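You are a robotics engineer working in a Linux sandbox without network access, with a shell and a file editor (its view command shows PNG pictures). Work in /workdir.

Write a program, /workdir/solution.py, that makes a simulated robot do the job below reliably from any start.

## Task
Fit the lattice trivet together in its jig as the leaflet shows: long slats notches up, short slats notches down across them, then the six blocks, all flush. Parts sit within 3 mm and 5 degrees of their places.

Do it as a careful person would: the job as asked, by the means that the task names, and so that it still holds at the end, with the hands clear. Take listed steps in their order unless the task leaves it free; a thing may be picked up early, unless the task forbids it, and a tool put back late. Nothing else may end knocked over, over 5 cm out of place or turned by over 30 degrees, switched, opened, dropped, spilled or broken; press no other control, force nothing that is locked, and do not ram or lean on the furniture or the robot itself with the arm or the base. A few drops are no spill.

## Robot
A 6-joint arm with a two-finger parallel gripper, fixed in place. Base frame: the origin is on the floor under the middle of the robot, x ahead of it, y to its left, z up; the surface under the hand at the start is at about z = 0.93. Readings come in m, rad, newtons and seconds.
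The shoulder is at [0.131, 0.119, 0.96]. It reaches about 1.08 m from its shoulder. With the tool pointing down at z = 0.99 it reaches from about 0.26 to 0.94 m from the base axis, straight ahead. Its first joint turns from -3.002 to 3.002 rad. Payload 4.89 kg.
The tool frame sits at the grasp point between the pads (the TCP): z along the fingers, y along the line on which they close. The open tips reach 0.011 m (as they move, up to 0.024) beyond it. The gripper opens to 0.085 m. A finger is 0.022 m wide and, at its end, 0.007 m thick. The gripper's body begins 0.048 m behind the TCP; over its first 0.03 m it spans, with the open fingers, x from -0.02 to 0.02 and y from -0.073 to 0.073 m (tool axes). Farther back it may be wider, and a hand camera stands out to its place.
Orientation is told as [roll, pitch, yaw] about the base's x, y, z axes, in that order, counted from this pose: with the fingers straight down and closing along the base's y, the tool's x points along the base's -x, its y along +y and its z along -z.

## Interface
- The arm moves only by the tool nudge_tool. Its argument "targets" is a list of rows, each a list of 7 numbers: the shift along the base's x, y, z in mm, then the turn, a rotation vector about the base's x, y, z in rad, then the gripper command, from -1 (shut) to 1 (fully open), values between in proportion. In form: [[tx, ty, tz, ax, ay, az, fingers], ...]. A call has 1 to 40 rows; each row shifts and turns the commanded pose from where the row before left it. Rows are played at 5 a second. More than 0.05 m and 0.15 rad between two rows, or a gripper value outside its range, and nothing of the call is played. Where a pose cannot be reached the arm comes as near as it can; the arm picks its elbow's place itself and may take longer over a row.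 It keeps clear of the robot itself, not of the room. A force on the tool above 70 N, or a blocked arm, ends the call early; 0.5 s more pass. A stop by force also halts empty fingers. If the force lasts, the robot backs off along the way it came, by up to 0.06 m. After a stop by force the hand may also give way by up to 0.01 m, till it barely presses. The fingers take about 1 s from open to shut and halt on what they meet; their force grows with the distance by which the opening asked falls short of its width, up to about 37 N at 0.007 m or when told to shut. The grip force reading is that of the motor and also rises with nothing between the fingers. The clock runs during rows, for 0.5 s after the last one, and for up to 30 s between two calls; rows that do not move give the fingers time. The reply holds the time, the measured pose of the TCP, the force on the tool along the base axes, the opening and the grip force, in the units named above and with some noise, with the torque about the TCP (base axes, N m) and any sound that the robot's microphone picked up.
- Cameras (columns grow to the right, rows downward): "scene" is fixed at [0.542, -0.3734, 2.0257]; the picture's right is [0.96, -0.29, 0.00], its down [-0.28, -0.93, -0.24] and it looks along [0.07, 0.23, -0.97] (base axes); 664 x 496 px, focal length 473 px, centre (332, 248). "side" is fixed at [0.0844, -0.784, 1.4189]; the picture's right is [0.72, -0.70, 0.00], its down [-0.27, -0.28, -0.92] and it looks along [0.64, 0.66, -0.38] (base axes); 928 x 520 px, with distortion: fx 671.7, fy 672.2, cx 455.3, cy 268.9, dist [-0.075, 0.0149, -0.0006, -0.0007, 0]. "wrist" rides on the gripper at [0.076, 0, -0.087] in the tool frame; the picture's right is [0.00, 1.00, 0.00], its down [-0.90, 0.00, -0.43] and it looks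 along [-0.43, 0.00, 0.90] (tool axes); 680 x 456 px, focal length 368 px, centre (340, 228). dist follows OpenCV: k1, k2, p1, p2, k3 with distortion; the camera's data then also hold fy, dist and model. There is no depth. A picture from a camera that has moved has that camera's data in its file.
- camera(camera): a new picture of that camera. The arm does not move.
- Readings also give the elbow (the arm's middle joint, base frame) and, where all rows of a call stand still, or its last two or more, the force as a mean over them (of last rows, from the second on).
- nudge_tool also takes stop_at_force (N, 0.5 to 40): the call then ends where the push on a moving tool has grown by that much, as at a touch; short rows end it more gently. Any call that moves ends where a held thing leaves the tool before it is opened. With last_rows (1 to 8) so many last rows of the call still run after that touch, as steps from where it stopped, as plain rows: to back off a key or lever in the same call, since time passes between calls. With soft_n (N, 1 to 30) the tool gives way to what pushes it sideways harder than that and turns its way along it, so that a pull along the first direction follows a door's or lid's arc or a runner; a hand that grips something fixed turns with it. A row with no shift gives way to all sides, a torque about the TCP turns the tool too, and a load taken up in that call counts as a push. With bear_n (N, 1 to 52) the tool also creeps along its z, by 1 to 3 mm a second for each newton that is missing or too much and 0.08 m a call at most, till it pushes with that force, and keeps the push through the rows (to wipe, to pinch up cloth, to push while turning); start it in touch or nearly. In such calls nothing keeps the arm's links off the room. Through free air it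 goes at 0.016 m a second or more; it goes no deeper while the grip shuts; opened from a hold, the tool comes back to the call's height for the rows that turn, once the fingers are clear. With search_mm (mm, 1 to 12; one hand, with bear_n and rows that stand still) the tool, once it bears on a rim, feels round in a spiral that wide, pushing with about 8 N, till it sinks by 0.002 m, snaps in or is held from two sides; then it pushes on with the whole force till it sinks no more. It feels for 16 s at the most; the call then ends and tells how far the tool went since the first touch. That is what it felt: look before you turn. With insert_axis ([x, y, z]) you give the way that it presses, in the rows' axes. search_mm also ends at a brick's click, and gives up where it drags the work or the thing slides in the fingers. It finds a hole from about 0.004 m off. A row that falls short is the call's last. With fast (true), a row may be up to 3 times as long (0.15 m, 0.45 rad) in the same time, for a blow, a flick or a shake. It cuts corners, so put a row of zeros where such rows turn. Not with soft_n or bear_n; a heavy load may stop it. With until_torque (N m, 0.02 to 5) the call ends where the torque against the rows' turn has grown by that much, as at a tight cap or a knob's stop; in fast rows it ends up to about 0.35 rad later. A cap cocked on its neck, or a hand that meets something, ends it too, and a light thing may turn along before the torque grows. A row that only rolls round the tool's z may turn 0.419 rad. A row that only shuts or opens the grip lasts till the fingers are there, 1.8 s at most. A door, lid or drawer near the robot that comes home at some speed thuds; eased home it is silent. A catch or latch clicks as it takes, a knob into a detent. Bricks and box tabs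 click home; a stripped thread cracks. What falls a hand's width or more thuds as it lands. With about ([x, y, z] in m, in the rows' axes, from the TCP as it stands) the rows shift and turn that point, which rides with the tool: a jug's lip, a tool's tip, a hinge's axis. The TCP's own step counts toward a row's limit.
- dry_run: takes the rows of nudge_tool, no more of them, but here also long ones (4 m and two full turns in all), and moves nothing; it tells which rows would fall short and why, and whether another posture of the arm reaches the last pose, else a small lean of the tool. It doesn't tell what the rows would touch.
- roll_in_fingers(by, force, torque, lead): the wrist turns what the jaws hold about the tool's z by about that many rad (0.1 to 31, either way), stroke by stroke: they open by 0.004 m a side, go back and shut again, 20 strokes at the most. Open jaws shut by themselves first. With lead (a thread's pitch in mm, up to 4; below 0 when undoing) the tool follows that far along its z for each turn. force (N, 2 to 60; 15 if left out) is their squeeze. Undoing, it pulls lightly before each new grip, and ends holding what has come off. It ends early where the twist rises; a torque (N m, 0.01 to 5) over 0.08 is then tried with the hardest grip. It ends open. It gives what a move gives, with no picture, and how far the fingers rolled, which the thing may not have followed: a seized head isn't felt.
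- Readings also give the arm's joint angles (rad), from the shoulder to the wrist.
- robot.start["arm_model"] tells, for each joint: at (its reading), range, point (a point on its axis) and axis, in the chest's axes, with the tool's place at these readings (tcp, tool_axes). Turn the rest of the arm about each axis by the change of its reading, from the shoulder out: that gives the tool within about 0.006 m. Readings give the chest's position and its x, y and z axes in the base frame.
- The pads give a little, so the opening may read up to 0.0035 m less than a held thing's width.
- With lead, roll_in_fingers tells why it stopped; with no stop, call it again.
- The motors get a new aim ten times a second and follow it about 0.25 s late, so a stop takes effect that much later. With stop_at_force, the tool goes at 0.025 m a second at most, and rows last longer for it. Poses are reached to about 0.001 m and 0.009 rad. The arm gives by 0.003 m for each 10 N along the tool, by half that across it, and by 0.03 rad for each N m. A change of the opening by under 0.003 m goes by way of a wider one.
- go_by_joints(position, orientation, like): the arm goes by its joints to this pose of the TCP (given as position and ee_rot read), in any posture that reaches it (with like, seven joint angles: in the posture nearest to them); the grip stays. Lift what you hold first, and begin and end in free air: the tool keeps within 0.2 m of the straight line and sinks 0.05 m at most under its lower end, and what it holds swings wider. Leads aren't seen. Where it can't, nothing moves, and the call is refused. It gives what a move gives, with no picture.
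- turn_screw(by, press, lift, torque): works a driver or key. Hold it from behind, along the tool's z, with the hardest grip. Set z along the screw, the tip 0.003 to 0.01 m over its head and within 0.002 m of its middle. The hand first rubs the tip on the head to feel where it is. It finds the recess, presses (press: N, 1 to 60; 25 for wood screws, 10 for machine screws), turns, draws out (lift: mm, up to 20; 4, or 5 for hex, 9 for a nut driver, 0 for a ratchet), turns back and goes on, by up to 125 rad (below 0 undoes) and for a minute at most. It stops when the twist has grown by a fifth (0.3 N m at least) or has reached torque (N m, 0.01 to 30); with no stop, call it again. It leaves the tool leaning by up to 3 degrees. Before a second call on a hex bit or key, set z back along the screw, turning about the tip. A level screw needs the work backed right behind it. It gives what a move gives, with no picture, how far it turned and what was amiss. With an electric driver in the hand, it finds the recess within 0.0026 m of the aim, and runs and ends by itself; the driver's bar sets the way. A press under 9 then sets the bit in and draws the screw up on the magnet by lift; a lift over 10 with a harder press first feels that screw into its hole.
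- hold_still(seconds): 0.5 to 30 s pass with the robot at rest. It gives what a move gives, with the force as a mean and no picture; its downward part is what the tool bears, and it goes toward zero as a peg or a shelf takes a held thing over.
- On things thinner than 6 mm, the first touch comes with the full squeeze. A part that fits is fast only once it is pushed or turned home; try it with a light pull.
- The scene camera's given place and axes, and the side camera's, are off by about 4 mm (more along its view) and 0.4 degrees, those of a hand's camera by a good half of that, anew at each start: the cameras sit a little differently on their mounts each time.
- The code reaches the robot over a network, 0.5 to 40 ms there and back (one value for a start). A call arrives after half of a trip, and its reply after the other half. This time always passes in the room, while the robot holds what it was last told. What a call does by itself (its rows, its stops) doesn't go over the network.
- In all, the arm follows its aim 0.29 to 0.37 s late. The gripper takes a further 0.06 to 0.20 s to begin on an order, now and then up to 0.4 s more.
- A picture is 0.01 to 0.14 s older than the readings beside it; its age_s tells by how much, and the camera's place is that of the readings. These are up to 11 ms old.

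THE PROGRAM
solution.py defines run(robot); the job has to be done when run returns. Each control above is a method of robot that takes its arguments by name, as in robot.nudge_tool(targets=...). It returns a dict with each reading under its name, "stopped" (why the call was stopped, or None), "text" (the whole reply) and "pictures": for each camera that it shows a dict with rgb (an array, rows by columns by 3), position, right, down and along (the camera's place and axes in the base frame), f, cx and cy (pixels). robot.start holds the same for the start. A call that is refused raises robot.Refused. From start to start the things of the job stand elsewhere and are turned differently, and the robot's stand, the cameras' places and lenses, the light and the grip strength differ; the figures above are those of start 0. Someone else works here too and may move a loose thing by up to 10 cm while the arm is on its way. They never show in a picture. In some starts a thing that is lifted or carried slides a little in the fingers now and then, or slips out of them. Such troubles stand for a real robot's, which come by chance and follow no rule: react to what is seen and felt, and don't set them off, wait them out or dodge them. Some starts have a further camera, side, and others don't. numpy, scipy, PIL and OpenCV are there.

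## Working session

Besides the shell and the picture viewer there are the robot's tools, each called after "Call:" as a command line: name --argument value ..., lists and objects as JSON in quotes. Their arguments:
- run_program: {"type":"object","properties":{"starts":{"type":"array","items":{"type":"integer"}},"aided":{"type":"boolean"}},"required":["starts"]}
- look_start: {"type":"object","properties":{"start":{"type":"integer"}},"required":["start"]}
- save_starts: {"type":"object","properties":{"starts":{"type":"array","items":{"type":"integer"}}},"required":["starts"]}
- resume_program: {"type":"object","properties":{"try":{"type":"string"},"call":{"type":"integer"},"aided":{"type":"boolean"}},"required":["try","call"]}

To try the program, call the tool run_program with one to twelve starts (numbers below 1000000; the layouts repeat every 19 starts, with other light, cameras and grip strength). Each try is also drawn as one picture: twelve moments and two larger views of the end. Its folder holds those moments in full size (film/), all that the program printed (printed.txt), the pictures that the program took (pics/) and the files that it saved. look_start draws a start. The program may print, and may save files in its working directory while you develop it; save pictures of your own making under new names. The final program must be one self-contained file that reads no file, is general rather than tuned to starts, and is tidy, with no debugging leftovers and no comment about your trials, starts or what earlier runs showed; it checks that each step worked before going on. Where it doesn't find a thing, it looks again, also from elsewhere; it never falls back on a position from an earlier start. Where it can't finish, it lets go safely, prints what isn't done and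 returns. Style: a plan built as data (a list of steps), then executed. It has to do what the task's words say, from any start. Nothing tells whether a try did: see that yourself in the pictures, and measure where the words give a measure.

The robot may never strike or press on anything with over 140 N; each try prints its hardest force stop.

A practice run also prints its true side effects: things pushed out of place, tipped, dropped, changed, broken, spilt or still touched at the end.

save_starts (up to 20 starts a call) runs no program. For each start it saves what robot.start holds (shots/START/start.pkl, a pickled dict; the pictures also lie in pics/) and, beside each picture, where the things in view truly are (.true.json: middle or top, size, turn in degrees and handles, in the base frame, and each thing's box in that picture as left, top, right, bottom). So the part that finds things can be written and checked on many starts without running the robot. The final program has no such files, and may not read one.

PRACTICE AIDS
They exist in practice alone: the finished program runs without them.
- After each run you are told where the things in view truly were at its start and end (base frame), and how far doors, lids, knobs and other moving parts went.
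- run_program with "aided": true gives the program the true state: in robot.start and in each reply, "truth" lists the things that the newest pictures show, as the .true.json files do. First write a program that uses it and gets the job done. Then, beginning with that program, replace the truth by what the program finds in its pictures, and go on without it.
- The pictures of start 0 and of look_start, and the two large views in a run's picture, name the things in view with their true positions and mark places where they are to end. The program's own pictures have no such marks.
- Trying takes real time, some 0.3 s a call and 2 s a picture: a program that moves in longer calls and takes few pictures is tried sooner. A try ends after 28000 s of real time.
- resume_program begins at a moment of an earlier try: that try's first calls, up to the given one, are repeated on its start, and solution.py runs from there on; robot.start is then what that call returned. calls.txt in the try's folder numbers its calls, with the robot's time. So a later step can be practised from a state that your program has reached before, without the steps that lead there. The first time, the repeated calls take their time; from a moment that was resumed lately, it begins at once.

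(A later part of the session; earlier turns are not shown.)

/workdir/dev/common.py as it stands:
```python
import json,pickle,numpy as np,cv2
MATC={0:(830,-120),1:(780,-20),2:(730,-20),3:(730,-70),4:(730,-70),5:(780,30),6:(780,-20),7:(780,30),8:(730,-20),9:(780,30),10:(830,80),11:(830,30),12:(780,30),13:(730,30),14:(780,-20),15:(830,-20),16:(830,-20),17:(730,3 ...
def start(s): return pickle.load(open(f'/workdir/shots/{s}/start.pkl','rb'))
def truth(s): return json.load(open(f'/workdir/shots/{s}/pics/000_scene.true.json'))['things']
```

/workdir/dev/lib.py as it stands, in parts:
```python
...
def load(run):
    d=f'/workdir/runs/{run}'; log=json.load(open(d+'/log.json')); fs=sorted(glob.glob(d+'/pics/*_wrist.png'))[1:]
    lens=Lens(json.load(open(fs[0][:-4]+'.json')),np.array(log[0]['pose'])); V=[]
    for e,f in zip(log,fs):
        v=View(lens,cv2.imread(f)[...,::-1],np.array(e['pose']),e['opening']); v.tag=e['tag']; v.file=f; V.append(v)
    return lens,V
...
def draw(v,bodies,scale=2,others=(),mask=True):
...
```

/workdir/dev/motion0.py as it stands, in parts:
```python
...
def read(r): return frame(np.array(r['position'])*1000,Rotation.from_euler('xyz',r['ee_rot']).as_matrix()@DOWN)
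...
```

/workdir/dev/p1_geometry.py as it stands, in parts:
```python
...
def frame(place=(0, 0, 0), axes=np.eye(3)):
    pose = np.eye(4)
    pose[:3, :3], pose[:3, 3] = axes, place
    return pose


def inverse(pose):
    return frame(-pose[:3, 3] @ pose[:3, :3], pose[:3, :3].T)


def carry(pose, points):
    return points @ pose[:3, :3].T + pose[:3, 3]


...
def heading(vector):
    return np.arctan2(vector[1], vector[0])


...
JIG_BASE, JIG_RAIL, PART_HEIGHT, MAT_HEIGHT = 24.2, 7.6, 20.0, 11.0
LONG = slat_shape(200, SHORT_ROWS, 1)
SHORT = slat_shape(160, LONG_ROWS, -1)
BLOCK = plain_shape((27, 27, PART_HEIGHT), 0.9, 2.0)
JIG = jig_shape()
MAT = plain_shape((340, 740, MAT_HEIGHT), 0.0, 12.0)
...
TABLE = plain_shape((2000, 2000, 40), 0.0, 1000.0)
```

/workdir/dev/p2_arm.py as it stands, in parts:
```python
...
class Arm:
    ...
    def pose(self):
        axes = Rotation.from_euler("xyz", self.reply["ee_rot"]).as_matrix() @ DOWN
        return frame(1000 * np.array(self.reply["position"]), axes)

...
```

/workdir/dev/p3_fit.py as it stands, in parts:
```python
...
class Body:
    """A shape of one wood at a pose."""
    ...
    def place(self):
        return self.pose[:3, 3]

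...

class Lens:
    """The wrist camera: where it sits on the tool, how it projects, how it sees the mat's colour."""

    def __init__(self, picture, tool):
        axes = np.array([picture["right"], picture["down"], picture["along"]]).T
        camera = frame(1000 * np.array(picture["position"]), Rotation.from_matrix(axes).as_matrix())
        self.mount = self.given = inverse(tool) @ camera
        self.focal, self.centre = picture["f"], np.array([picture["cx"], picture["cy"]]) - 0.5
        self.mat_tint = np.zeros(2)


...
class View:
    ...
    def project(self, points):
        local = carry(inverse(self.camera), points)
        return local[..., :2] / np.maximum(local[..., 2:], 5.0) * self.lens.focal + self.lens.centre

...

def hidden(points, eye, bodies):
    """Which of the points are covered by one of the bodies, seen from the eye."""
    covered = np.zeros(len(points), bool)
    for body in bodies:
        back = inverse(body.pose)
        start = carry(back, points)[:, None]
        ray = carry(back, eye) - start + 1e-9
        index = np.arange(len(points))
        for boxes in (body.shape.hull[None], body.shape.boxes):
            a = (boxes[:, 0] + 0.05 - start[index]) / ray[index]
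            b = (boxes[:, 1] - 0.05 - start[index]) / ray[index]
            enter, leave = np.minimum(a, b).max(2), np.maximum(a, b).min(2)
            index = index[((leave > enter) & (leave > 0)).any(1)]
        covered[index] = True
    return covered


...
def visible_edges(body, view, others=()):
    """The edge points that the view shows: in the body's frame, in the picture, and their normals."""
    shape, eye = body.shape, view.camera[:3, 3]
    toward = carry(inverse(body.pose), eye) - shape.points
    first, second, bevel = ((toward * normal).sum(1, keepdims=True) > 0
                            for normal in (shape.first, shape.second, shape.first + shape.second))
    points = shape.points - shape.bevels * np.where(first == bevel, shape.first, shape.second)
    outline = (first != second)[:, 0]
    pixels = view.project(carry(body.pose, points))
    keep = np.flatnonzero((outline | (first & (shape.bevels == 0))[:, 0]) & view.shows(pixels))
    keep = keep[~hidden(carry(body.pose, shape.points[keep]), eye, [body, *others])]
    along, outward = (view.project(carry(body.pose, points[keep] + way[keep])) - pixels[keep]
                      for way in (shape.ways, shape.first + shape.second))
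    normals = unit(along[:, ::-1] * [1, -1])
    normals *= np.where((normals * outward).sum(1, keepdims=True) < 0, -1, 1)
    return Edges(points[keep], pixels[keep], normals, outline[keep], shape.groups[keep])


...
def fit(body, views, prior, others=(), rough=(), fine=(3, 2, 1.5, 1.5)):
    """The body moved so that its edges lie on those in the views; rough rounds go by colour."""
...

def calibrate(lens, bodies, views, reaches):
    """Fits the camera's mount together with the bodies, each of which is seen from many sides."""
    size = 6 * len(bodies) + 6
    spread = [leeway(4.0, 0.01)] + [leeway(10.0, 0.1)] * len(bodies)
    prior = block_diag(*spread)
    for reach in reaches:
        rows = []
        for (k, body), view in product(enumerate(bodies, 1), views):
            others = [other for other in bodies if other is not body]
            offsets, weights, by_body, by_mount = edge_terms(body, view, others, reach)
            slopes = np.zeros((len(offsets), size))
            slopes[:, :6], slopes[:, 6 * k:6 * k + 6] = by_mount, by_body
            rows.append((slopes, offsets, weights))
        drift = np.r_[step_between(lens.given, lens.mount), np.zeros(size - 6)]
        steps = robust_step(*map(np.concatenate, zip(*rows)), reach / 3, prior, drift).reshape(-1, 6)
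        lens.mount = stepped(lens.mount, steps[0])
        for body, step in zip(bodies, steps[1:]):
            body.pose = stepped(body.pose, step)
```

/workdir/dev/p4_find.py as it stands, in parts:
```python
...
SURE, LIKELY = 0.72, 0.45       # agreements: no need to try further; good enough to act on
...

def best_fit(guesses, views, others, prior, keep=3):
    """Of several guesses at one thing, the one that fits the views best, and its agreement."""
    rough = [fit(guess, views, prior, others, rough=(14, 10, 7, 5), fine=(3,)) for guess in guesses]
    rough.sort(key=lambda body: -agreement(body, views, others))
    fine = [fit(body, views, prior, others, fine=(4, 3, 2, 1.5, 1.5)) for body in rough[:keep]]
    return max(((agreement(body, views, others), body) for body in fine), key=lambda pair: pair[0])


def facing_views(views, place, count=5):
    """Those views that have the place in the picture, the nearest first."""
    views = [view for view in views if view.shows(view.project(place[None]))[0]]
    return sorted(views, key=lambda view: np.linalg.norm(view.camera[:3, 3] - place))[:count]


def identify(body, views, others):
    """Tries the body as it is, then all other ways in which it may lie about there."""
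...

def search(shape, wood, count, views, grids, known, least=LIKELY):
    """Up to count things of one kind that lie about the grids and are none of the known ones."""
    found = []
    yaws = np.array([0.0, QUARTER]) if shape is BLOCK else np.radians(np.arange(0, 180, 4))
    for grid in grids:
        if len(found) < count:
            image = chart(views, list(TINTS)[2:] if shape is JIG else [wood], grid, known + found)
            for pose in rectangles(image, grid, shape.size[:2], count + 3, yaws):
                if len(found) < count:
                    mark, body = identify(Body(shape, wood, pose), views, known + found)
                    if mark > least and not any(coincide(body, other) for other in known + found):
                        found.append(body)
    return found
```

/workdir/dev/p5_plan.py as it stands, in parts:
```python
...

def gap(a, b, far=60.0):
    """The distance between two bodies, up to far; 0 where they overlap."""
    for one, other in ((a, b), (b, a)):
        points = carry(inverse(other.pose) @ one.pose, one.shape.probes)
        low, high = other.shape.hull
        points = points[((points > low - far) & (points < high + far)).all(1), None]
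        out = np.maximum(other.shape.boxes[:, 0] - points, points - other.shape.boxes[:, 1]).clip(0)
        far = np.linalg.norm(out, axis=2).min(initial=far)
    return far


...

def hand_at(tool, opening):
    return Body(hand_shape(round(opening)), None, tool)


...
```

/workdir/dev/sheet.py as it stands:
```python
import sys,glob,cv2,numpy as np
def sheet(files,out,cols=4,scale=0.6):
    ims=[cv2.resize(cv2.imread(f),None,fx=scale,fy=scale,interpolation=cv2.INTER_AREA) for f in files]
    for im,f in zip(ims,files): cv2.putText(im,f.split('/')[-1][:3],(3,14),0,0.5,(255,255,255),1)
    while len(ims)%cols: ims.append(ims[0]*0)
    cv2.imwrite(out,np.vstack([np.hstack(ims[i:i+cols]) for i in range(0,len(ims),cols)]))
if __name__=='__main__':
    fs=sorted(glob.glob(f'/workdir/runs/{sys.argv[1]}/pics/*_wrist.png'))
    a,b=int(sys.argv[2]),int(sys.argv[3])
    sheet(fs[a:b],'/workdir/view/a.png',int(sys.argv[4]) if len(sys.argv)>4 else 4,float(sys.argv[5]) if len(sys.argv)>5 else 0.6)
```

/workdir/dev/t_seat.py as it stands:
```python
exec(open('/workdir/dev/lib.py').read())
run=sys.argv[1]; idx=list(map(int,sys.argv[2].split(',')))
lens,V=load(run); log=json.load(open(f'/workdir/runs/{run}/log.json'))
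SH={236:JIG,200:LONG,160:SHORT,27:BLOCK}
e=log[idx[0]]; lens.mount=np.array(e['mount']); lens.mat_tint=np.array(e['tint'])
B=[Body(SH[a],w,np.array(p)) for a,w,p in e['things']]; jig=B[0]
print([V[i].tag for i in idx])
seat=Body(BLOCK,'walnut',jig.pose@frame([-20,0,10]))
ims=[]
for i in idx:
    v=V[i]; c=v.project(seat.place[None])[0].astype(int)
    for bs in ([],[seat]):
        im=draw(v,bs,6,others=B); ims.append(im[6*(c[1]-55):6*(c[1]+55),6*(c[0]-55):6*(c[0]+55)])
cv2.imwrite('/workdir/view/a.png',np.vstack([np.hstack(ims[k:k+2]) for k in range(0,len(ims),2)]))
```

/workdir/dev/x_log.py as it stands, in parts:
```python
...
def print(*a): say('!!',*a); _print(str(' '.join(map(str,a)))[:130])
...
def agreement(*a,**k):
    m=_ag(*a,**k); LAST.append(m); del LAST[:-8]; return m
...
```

View /workdir/view/a.png

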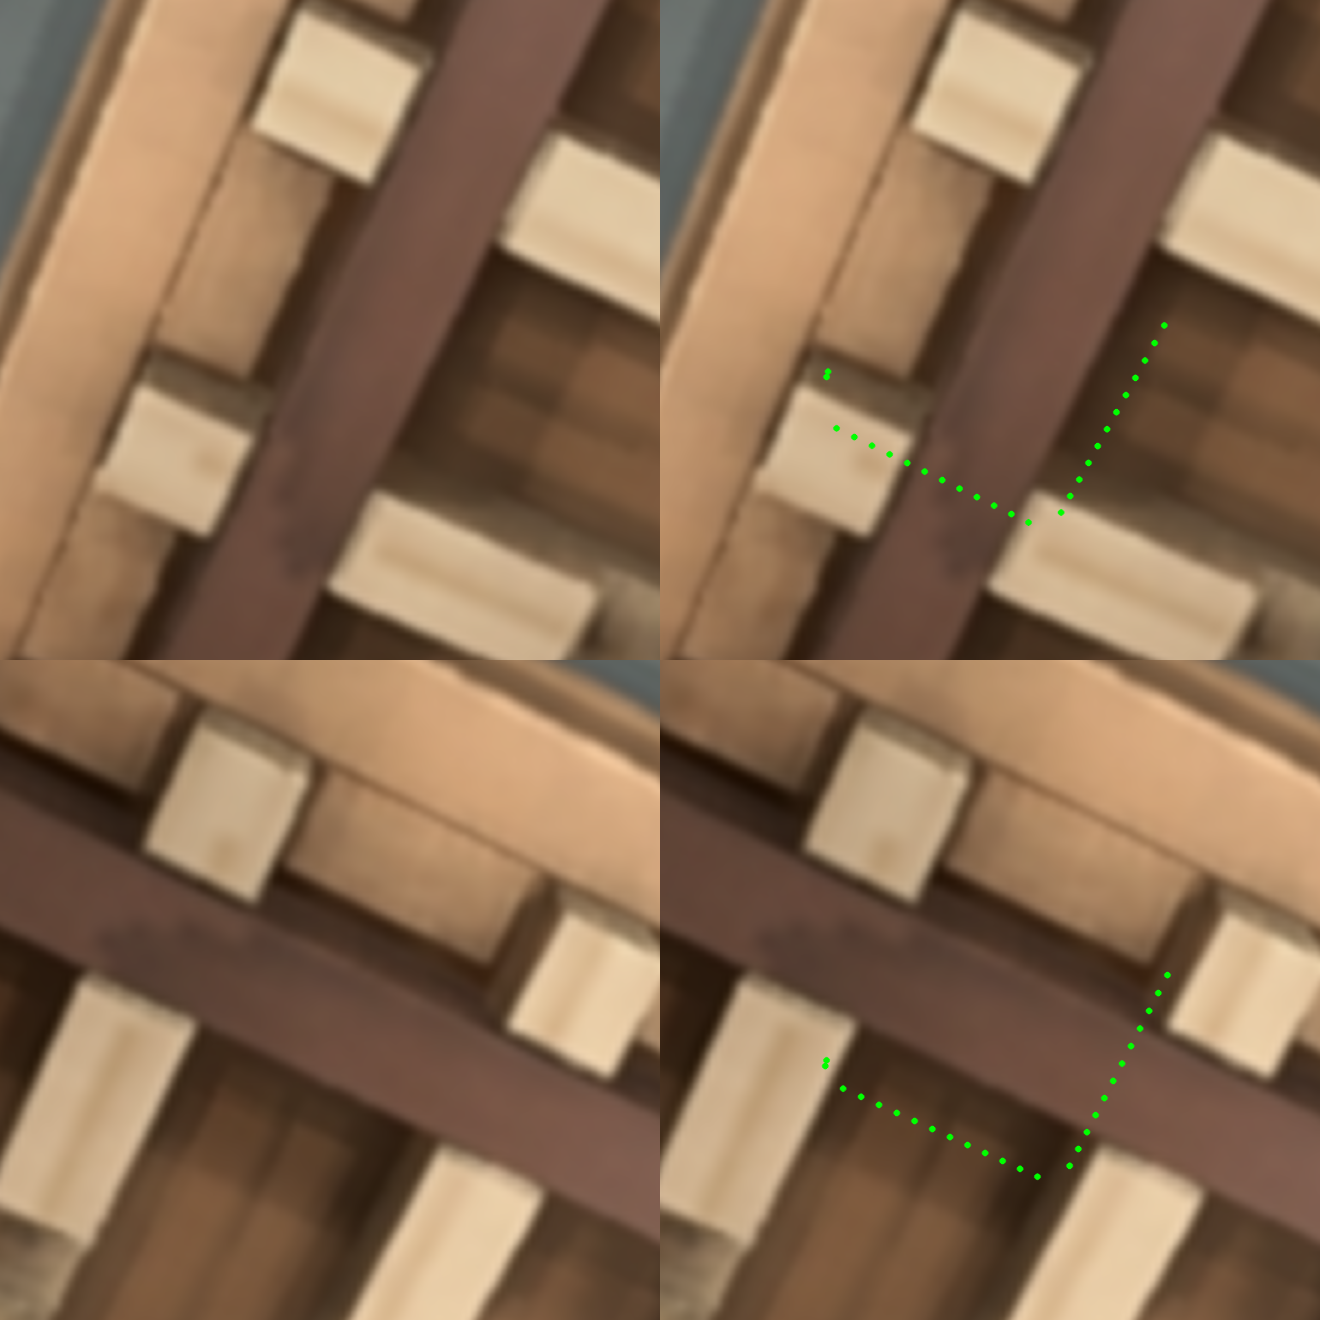

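```bash
cd /workdir && ls runs/009_start0/pics/*_wrist.png | wc -l; python3 -c "
import json;l=json.load(open('runs/009_start0/log.json'));print(len(l));print([(i,l[i]['tag']) for i in range(110,124)])"; ls runs/009_start0/pics | head -20; ls runs/009_start0/pics | tail -5; sed -n 1,12p runs/009_start0/calls.txt | cut -c1-200; grep -n "trivet\|block" runs/009_start0/printed.txt | head -5
```

```text
281
280
[(110, 'seat<advance'), (111, 'look_at<confirm'), (112, 'look_at<confirm'), (113, 'inspect<g'), (114, 'inspect<g'), (115, 'seat<advance'), (116, 'look_at<confirm'), (117, 'look_at<confirm'), (118, 'look_at<confirm'), (119, 'look_at<confirm'), (120, 'look_at<confirm'), (121, 'look_at<confirm'), (122, 'look_at<survey'), (123, 'look_at<survey')]
000_scene.json
000_scene.png
000_side.json
000_side.png
000_wrist.json
000_wrist.png
004_wrist.json
004_wrist.png
006_wrist.json
006_wrist.png
009_wrist.json
009_wrist.png
011_wrist.json
011_wrist.png
014_wrist.json
014_wrist.png
016_wrist.json
016_wrist.png
019_wrist.json
019_wrist.png
993_wrist.png
996_wrist.json
996_wrist.png
998_wrist.json
998_wrist.png
1 1.3 s nudge_tool
2 5.1 s nudge_tool
3 5.1 s camera
4 7.8 s nudge_tool
5 7.8 s camera
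6 10.4 s nudge_tool
7 10.4 s camera
8 12.9 s nudge_tool
9 12.9 s camera
10 15.6 s nudge_tool
11 15.6 s camera
12 18.0 s nudge_tool
2:walnut block at (-20, 0): the part was not seen flush in its seat
3:walnut block at (-20, 0): the part did not go into its seat
4:walnut block at (-20, 0): the part did not go into its seat
5:walnut block at (-20, 0): the part did not go into its seat
6:walnut block at (-20, 0): the part did not go into its seat
```

```bash
cd /workdir && sed -i "s#fs=sorted(glob.glob(d+'/pics/\*_wrist.png'))\[1:\]#fs=sorted(glob.glob(d+'/pics/*_wrist.png'),key=lambda f:int(f.split('/')[-1].split('_')[0]))[1:]#" dev/lib.py && sed -i "s#fs=sorted(glob.glob(f'/workdir/runs/{sys.argv\[1\]}/pics/\*_wrist.png'))#fs=sorted(glob.glob(f'/workdir/runs/{sys.argv[1]}/pics/*_wrist.png'),key=lambda f:int(f.split('/')[-1].split('_')[0]))[1:]#" dev/sheet.py && grep -n "fs=" dev/lib.py dev/sheet.py && python3 dev/t_seat.py 009_start0 116,117
```

```text
dev/lib.py:7:    d=f'/workdir/runs/{run}'; log=json.load(open(d+'/log.json')); fs=sorted(glob.glob(d+'/pics/*_wrist.png'),key=lambda f:int(f.split('/')[-1].split('_')[0]))[1:]
dev/sheet.py:8:    fs=sorted(glob.glob(f'/workdir/runs/{sys.argv[1]}/pics/*_wrist.png'),key=lambda f:int(f.split('/')[-1].split('_')[0]))[1:]
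['look_at<confirm', 'look_at<confirm']
```

View /workdir/view/a.png

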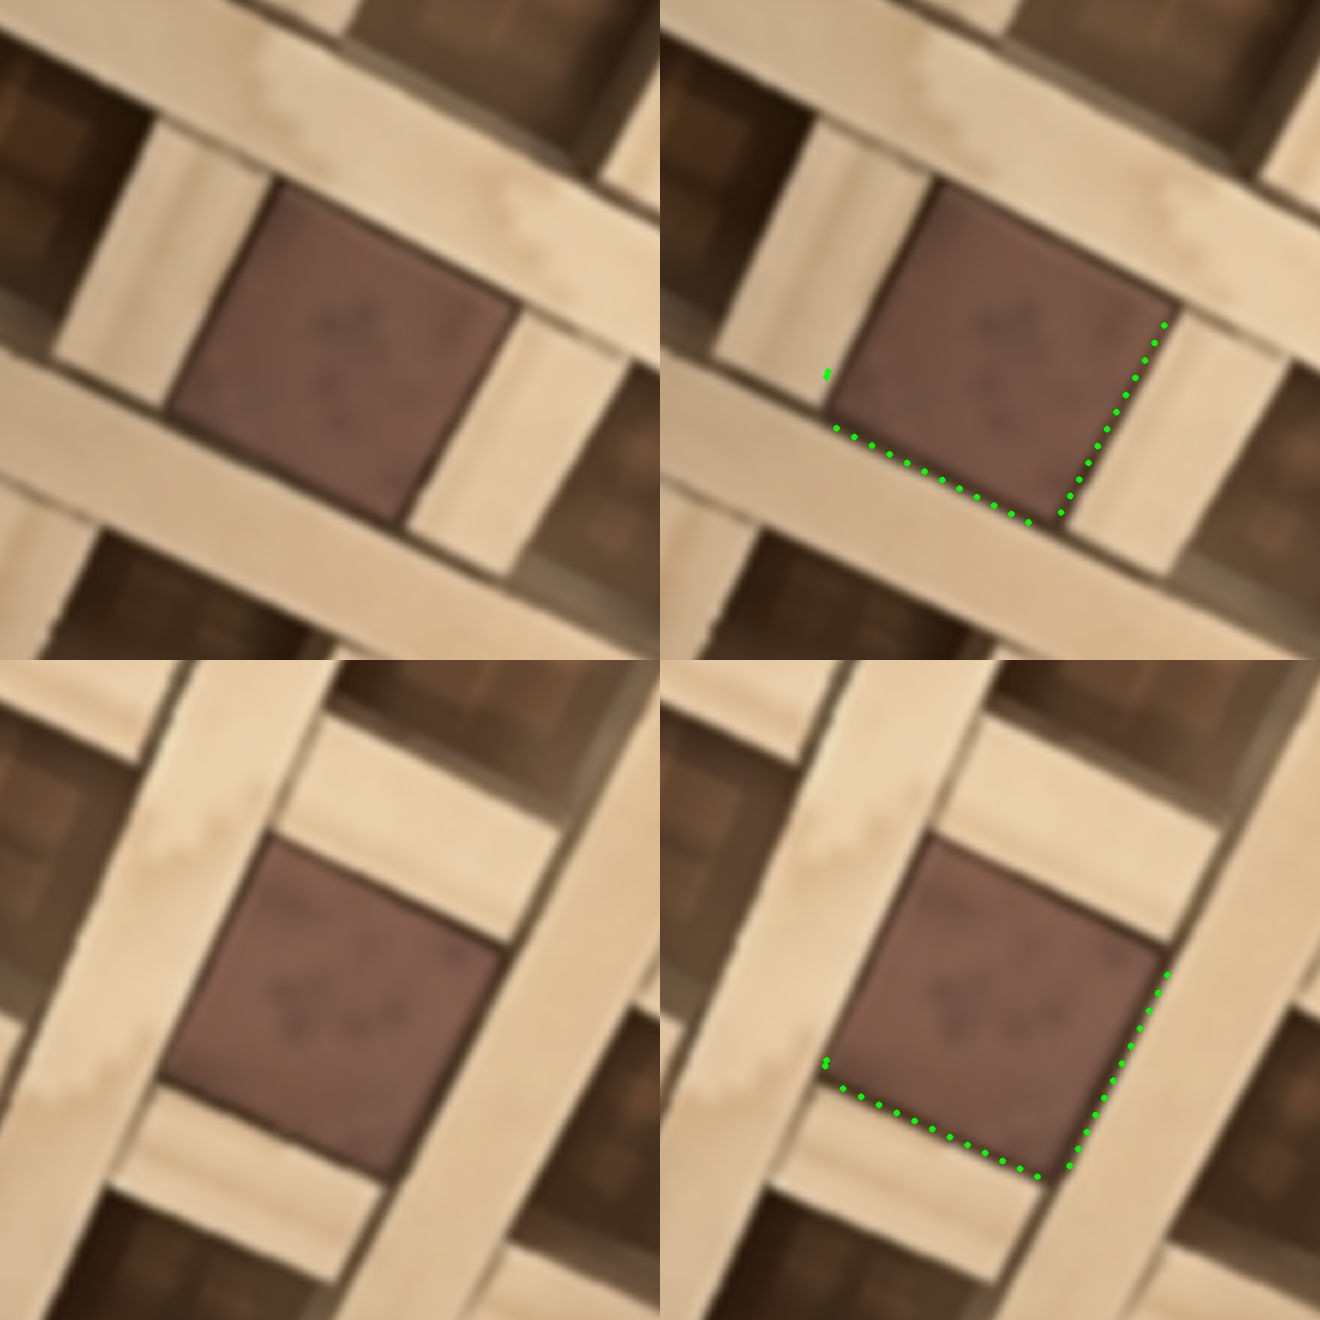

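```bash
cd /workdir && cut -c1-170 runs/009_start18/dev.txt | sed -n 1,200p | grep -v "feel\|held" | tail -32
```

```text
 take [870 190 972] yaw -0 lean [0 0] w 12.0 30.0 grip [-20.   0.  21.]
  seat m(0, -20) [0.71 0.7  0.71 0.71 0.26] proud -0.4 [ 0.1 -0.1 -0.4  0.   0.   0.1]
== maple long slat at (0, 20) t 223 pic 33
 seen 200m [791.6 366.1 949. ] up [-0.09  0.04  0.99] moved [-0.  -0.  -0.2]
 take [781 385 968] yaw -58 lean [-6 -1] w 12.0 30.0 grip [20.  0. 21.]
  seat m(0, 20) [0.63 0.63 0.63 0.63 0.35] proud -0.3 [-0.5 -0.1 -0.5 -0.1 -0.1 -0.1]
== walnut short slat at (-80, 0) t 276 pic 38
 seen 160w [ 663.2 -147.   939.5] up [-0. -0.  1.] moved [ 0.2  0.2 -0.2]
 take [ 663 -147  964] yaw -63 lean [0 0] w 12.0 30.0 grip [ 0.  0. 24.]
  seat w(-80, 0) [0.64 0.64 0.64 0.64 0.64] proud -0.5 [ 0.8 -0.9 -0.8  0.1 -0.2  0.2]
== walnut short slat at (80, 0) t 335 pic 43
 seen 160w [ 869.6 -401.4  940.8] up [ 0.   -0.91  0.41] moved [0.3 0.9 4.8]
 take [ 808 -408  963] yaw 3 lean [18 -3] w 20.0 38.0 grip [-57. -23.   0.]
!! walnut short slat at (80, 0): the fingers closed to 0 mm instead of 20 mm
survey 63 jig 236j [880.1 -19.9 964.9] up [-0. -0.  1.] 90.02 loose 10 seated 5 mount [ 0.02  1.26  1.24 -0.18  0.08  0.14]
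== walnut short slat at (80, 0) t 427 pic 63
!! walnut short slat at (80, 0): no way to take the part was found
survey 81 jig 236j [880.1 -19.9 964.9] up [-0. -0.  1.] 90.02 loose 10 seated 5 mount [ 0.02  1.26  1.24 -0.18  0.08  0.14]
== walnut short slat at (80, 0) t 489 pic 81
!! walnut short slat at (80, 0): no way to take the part was found
survey 99 jig 236j [880.1 -19.9 964.9] up [-0. -0.  1.] 90.02 loose 10 seated 5 mount [ 0.02  1.26  1.24 -0.18  0.08  0.14]
== walnut short slat at (80, 0) t 564 pic 99
!! walnut short slat at (80, 0): no way to take the part was found
survey 117 jig 236j [880.1 -19.9 964.9] up [-0. -0.  1.] 90.02 loose 10 seated 5 mount [ 0.02  1.26  1.24 -0.18  0.08  0.14]
== walnut short slat at (80, 0) t 628 pic 117
!! walnut short slat at (80, 0): no way to take the part was found
survey 135 jig 236j [880.1 -19.9 964.9] up [-0. -0.  1.] 90.02 loose 9 seated 5 mount [ 0.02  1.26  1.24 -0.18  0.08  0.14]
== walnut short slat at (80, 0) t 690 pic 135
!! walnut short slat at (80, 0): the part was not found
survey 153 jig 236j [880.1 -19.9 964.9] up [-0. -0.  1.] 90.02 loose 10 seated 5 mount [ 0.02  1.26  1.24 -0.18  0.08  0.14]
!! Not done: walnut short slat at (80, 0); maple short slat at (-40, 0); maple short slat at (40, 0); maple short slat at (0, 0); padauk block at (-60, -40); padauk block
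real 729 pics 153
```

```bash
cd /workdir && cat >> dev/lib.py <<'EOF'
SH={236:JIG,200:LONG,160:SHORT,27:BLOCK}
def state(run,i,lens):
    e=json.load(open(f'/workdir/runs/{run}/log.json'))[i]; lens.mount=np.array(e['mount']); lens.mat_tint=np.array(e['tint'])
    return [Body(SH[a],w,np.array(p)) for a,w,p in e['things']],Body(MAT,'mat',np.array(e['mat'])),e
def crop(v,place,bodies,r=80,s=4,others=()):
    c=v.project(place[None])[0].astype(int); im=draw(v,bodies,s,others); im=cv2.copyMakeBorder(im,s*r,s*r,s*r,s*r,0)
    c=np.clip(c,0,[679,455]); return im[s*c[1]:s*(c[1]+2*r),s*c[0]:s*(c[0]+2*r)]
def nm(b): return f'{int(b.shape.size[0])}{b.wood[0]} {b.place.round(1)} up {b.pose[2,:3]} hd {np.degrees(heading(b.pose[:3,0])):.1f}'
EOF
cat > /tmp/t.py <<'EOF'
exec(open('/workdir/dev/lib.py').read())
run='009_start18'; lens,V=load(run); B,mat,e=state(run,43,lens)
p=min(B,key=lambda b:np.linalg.norm(b.place-[869,-402,936])); print(nm(p),[V[i].tag for i in (43,44)], nm(mat))
ims=[]
for i in (43,44):
    ims.append(np.hstack([cv2.resize(draw(V[i],bs,2),None,fx=.5,fy=.5,interpolation=cv2.INTER_AREA) for bs in ([],[p])]))
cv2.imwrite('/workdir/view/a.png',np.vstack(ims))
O=[b for b in B if b is not p]
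print(agreement(p,[V[43],V[44]],O)); m,b=identify(p,[V[43],V[44]],O); print(m,nm(b))
EOF
python3 /tmp/t.py
```

```text
160w [ 869.3 -402.3  936. ] up [-0.  1. -0.] hd -0.6 ['inspect<g', 'inspect<g'] 340m [879.6 -19.8 935.2] up [ 0. -0.  1.] hd -0.0
0.4663119213923183
0.4890684411629927 160w [ 869.6 -401.4  940.8] up [ 0.   -0.91  0.41] hd -0.0
```

View /workdir/view/a.png

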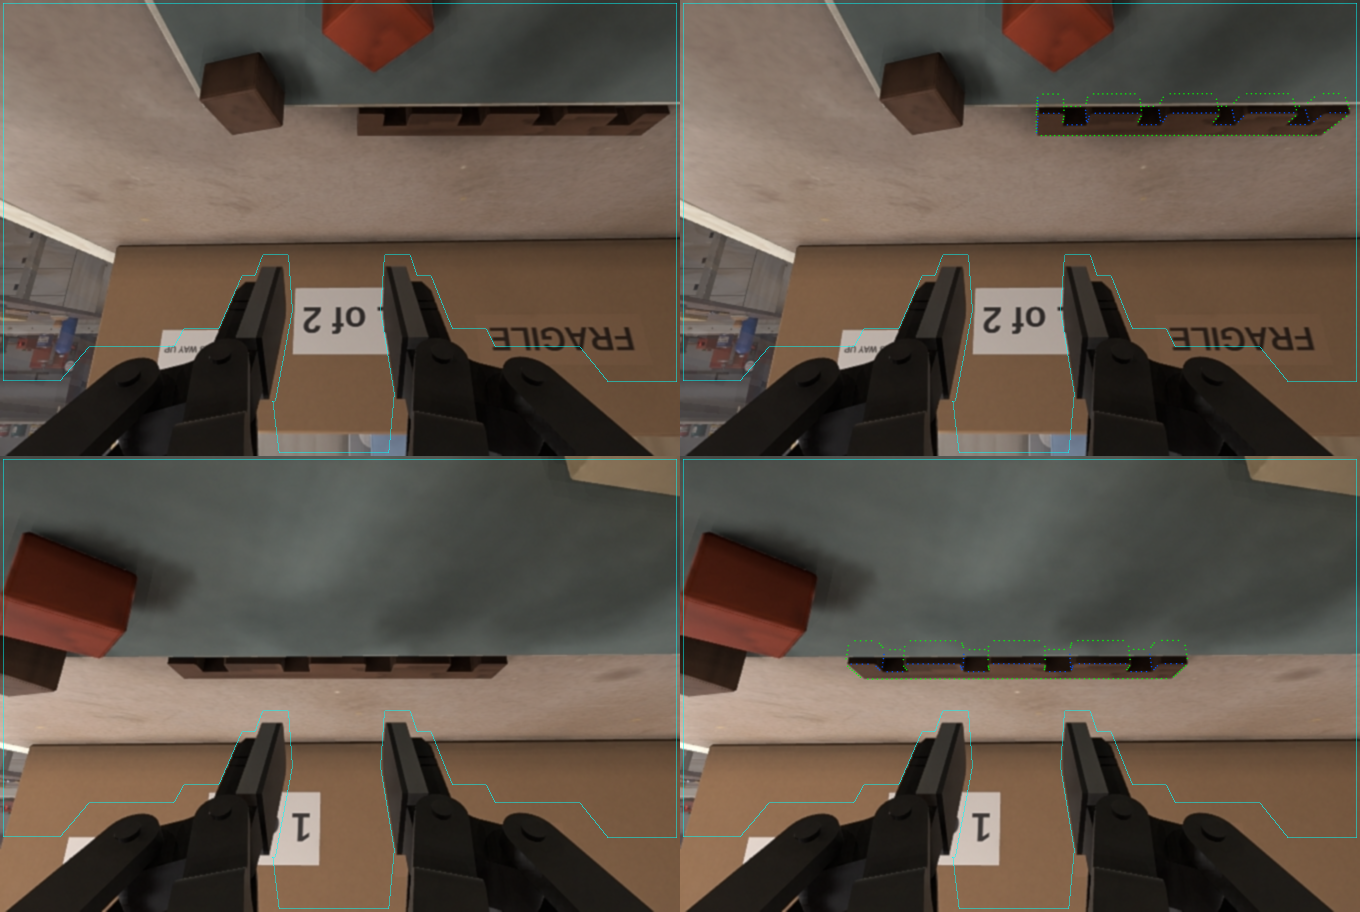

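```bash
cd /workdir && python3 - <<'EOF'
import re
def sub(f,a,b,n=1):
    s=open(f).read(); assert s.count(a)>=1,(f,a); open(f,'w').write(s.replace(a,b) if n==0 else s.replace(a,b,n))
p3,p4,p5,p6=[f'dev/{x}.py' for x in ('p3_fit','p4_find','p5_plan','p6_job')]
# signed gap next to Body
s=open(p5).read(); a=s.index('def gap('); b=s.index('def hand_at('); open(p5,'w').write(s[:a]+s[b:])
sub(p3,'class Lens:','''def gap(body, others, far):
    """The distance from the body to the nearest of the others, up to far; below 0 where they overlap."""
    for pair in ((body, other) for other in others):
        for one, other in (pair, pair[::-1]):
            points = carry(inverse(other.pose) @ one.pose, one.shape.probes)
            low, high = other.shape.hull + max(far, 0) * np.array([[-1], [1]])
            points = points[((points > low) & (points < high)).all(1), None]
            out = np.maximum(other.shape.boxes[:, 0] - points, points - other.shape.boxes[:, 1])
            far = (np.linalg.norm(out.clip(0), axis=2) + out.max(2).clip(max=0)).min(initial=far)
    return far


def clear(body, obstacles, margin):
    return all(gap(body, [other], margin) >= margin for other in obstacles)


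class Lens:''')
sub(p3,'''def hidden(points, eye, bodies):
    """Which of the points are covered by one of the bodies, seen from the eye."""''','''def hidden(points, eye, bodies, slack):
    """Which of the points are covered by one of the bodies, shrunk by the slack, seen from the eye."""''')
sub(p3,"boxes[:, 0] + 0.05 -","boxes[:, 0] + slack -"); sub(p3,"boxes[:, 1] - 0.05 -","boxes[:, 1] - slack -")
sub(p3,'''    keep = keep[~hidden(carry(body.pose, shape.points[keep]), eye, [body, *others])]
''','''    for bodies, slack in (([body], 0.05), (others, 0.8)):
        keep = keep[~hidden(carry(body.pose, shape.points[keep]), eye, bodies, slack)]
''')
sub(p3,'''def calibrate(lens, bodies, views, reaches):''','''def calibrate(lens, bodies, views, reaches, grounds=()):''')
sub(p3,"others = [other for other in bodies if other is not body]","others = [other for other in (*bodies, *grounds) if other is not body]")
sub(p4,'''def best_fit(guesses, views, others, prior, keep=3):
    """Of several guesses at one thing, the one that fits the views best, and its agreement."""
    rough = [fit(guess, views, prior, others, rough=(14, 10, 7, 5), fine=(3,)) for guess in guesses]
    rough.sort(key=lambda body: -agreement(body, views, others))
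    fine = [fit(body, views, prior, others, fine=(4, 3, 2, 1.5, 1.5)) for body in rough[:keep]]
    return max(((agreement(body, views, others), body) for body in fine), key=lambda pair: pair[0])
''','''def merit(body, views, others):
    """The body's agreement with the views, marked down if it floats over the others or sinks into one."""
    unrest = abs(gap(body, others, 4.0)) if others else 0.0
    return agreement(body, views, others) * np.interp(unrest, (1.5, 4.0), (1.0, 0.7))


def best_fit(guesses, views, others, prior, keep=3):
    """Of several guesses at one thing, the merit and the body of that which fits the views best."""
    rough = [fit(guess, views, prior, others, rough=(14, 10, 7, 5), fine=(3,)) for guess in guesses]
    rough.sort(key=lambda body: -merit(body, views, others))
    fine = [fit(body, views, prior, others, fine=(4, 3, 2, 1.5, 1.5)) for body in rough[:keep]]
    return max(((merit(body, views, others), body) for body in fine), key=lambda pair: pair[0])
''')
sub(p4,"def search(shape, wood, count, views, grids, known, least=LIKELY):","def search(shape, wood, count, views, grids, known, grounds, least=LIKELY):")
sub(p4,"identify(Body(shape, wood, pose), views, known + found)","identify(Body(shape, wood, pose), views, known + found + grounds)")
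EOF
cat > /tmp/t.py <<'EOF'
exec(open('/workdir/dev/lib.py').read())
run='009_start18'; lens,V=load(run); B,mat,e=state(run,43,lens)
p=min(B,key=lambda b:np.linalg.norm(b.place-[869,-402,936]))
G=[mat,Body(TABLE,'table',mat.pose@frame(-(MAT_HEIGHT+40)/2*Z))]
O=[b for b in B if b is not p]+G
print(agreement(p,[V[43],V[44]],O)); m,b=identify(p,[V[43],V[44]],O); print(m,nm(b),gap(b,O,4))
for b in B: print(nm(b), round(gap(b,[o for o in B+G if o is not b],4),2), round(agreement(b,facing_views(V[:18],b.place),[o for o in B if o is not b]),2), round(merit(b,facing_views(V[:18],b.place),[o for o in B+G if o is not b]),2))
EOF
python3 /tmp/t.py; cat dev/t_find.py
```

```text
0.6851785841138839
0.8338858379852884 160w [ 869.6 -403.4  935.6] up [ 0.  1. -0.] hd -0.6 -0.28322905783857166
236j [880.1 -19.9 964.9] up [-0. -0.  1.] hd 90.0 -1.08 0.79 0.79
200w [939.7 -19.4 974.3] up [0.   0.01 1.  ] hd 90.0 -0.9 0.01 0.01
200w [820.3 -19.7 974.2] up [-0.  0.  1.] hd 89.9 -0.98 0.01 0.01
200m [900.2 -20.  974.4] up [0. 0. 1.] hd 90.2 -0.46 0.02 0.02
200m [859.6 -20.  974.4] up [-0. -0.  1.] hd 89.9 -0.93 0.02 0.02
160w [ 880.9 -100.8  974.1] up [-0. -0.  1.] hd -179.8 -1.08 0.01 0.01
160w [ 869.3 -402.3  936. ] up [-0.  1. -0.] hd -0.6 0.0 0.64 0.71
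160m [ 856.9 -227.8  951. ] up [ 0. -0.  1.] hd 9.8 0.16 0.78 0.78
160m [ 986.9 -283.9  951.2] up [-0. -0.  1.] hd 170.2 0.07 0.78 0.78
160m [ 842.  -180.9  951. ] up [-0.  0.  1.] hd 0.6 0.18 0.74 0.74
27p [679.2 235.6 939.5] up [0. 0. 1.] hd 12.6 0.18 0.87 0.87
27p [753.9  25.3 950.5] up [0. 0. 1.] hd 85.9 0.04 0.83 0.83
27p [695.8 120.1 945.6] up [ 0.39 -0.21  0.9 ] hd 35.2 -0.76 0.84 0.84
27p [ 793.2 -324.9  950.9] up [0. 0. 1.] hd 46.0 0.25 0.85 0.85
27w [ 738.  -366.9  950.9] up [-0.  0.  1.] hd 13.1 0.32 0.81 0.81
27w [661.9  -9.7 939.6] up [ 0. -0.  1.] hd 106.6 0.22 0.88 0.88
exec(open('/workdir/dev/lib.py').read())
from common import start
if len(sys.argv)<2:
    for s in range(19):
        m=mat_in_scene(start(s)['pictures']['scene']); print(s,m.place[:2]-MATC[s],round(np.degrees(heading(m.pose[:3,0]))),end=' | ')
    sys.exit()
for s in map(int,sys.argv[1:]):
    t0=time.time(); lens,V=load(f'007_start{s}'); mat=mat_in_scene(start(s)['pictures']['scene']); lens.mat_tint=mat_tint(mat,V[:12])
    grid=level_grid(mat.place+[-100,-50,25],620,4.); p=proposals(JIG,'jig',V[:12],grid,1)[0]; sc,jig=identify(JIG,'jig',p,V[:12],[])
    calibrate(lens,[jig],V[:18],[8,6,4,3,2,1.5]); T=truth(s)
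    mat=fit_mat(mat,V[:12],[jig])
    print('==',s,'jig',round(sc,2),round(agreement(jig,V[:18]),2),jig.place-body_of(T[0]).place,'mat',mat.place-[*MATC[s],935.5],turn_of(mat.pose)*57.3,round(time.time()-t0,1))
    grid=level_grid(mat.place+[-100,-50,11],620,3.)
    for shape,wood,n in ((LONG,'walnut',2),(LONG,'maple',2),(SHORT,'walnut',2),(SHORT,'maple',3),(BLOCK,'padauk',4),(BLOCK,'walnut',2)):
        out=''
        for p in proposals(shape,wood,V[:12],grid,n+3):
            sc,b=identify(shape,wood,p,V[:18],[jig])
            if b is None: continue
            c=[t for t in T if body_of(t).shape is shape and wood in t['name'] and np.linalg.norm(body_of(t).place-b.place)<15]
            tilt=np.degrees(angle_between(b.pose[:3,2],Z)); tilt=min(tilt,180-tilt) if shape is BLOCK else tilt
            out+=f" {sc:.2f}"+(f"[{np.linalg.norm(body_of(c[0]).place-b.place):.1f} {tilt:.0f}/{c[0]['tilt']}]" if c else 'x'+(str((b.place-mat.place).astype(int)) if sc>.45 else ''))
        print(int(shape.size[0]),wood,n,out)
    print(round(time.time()-t0,1))
```

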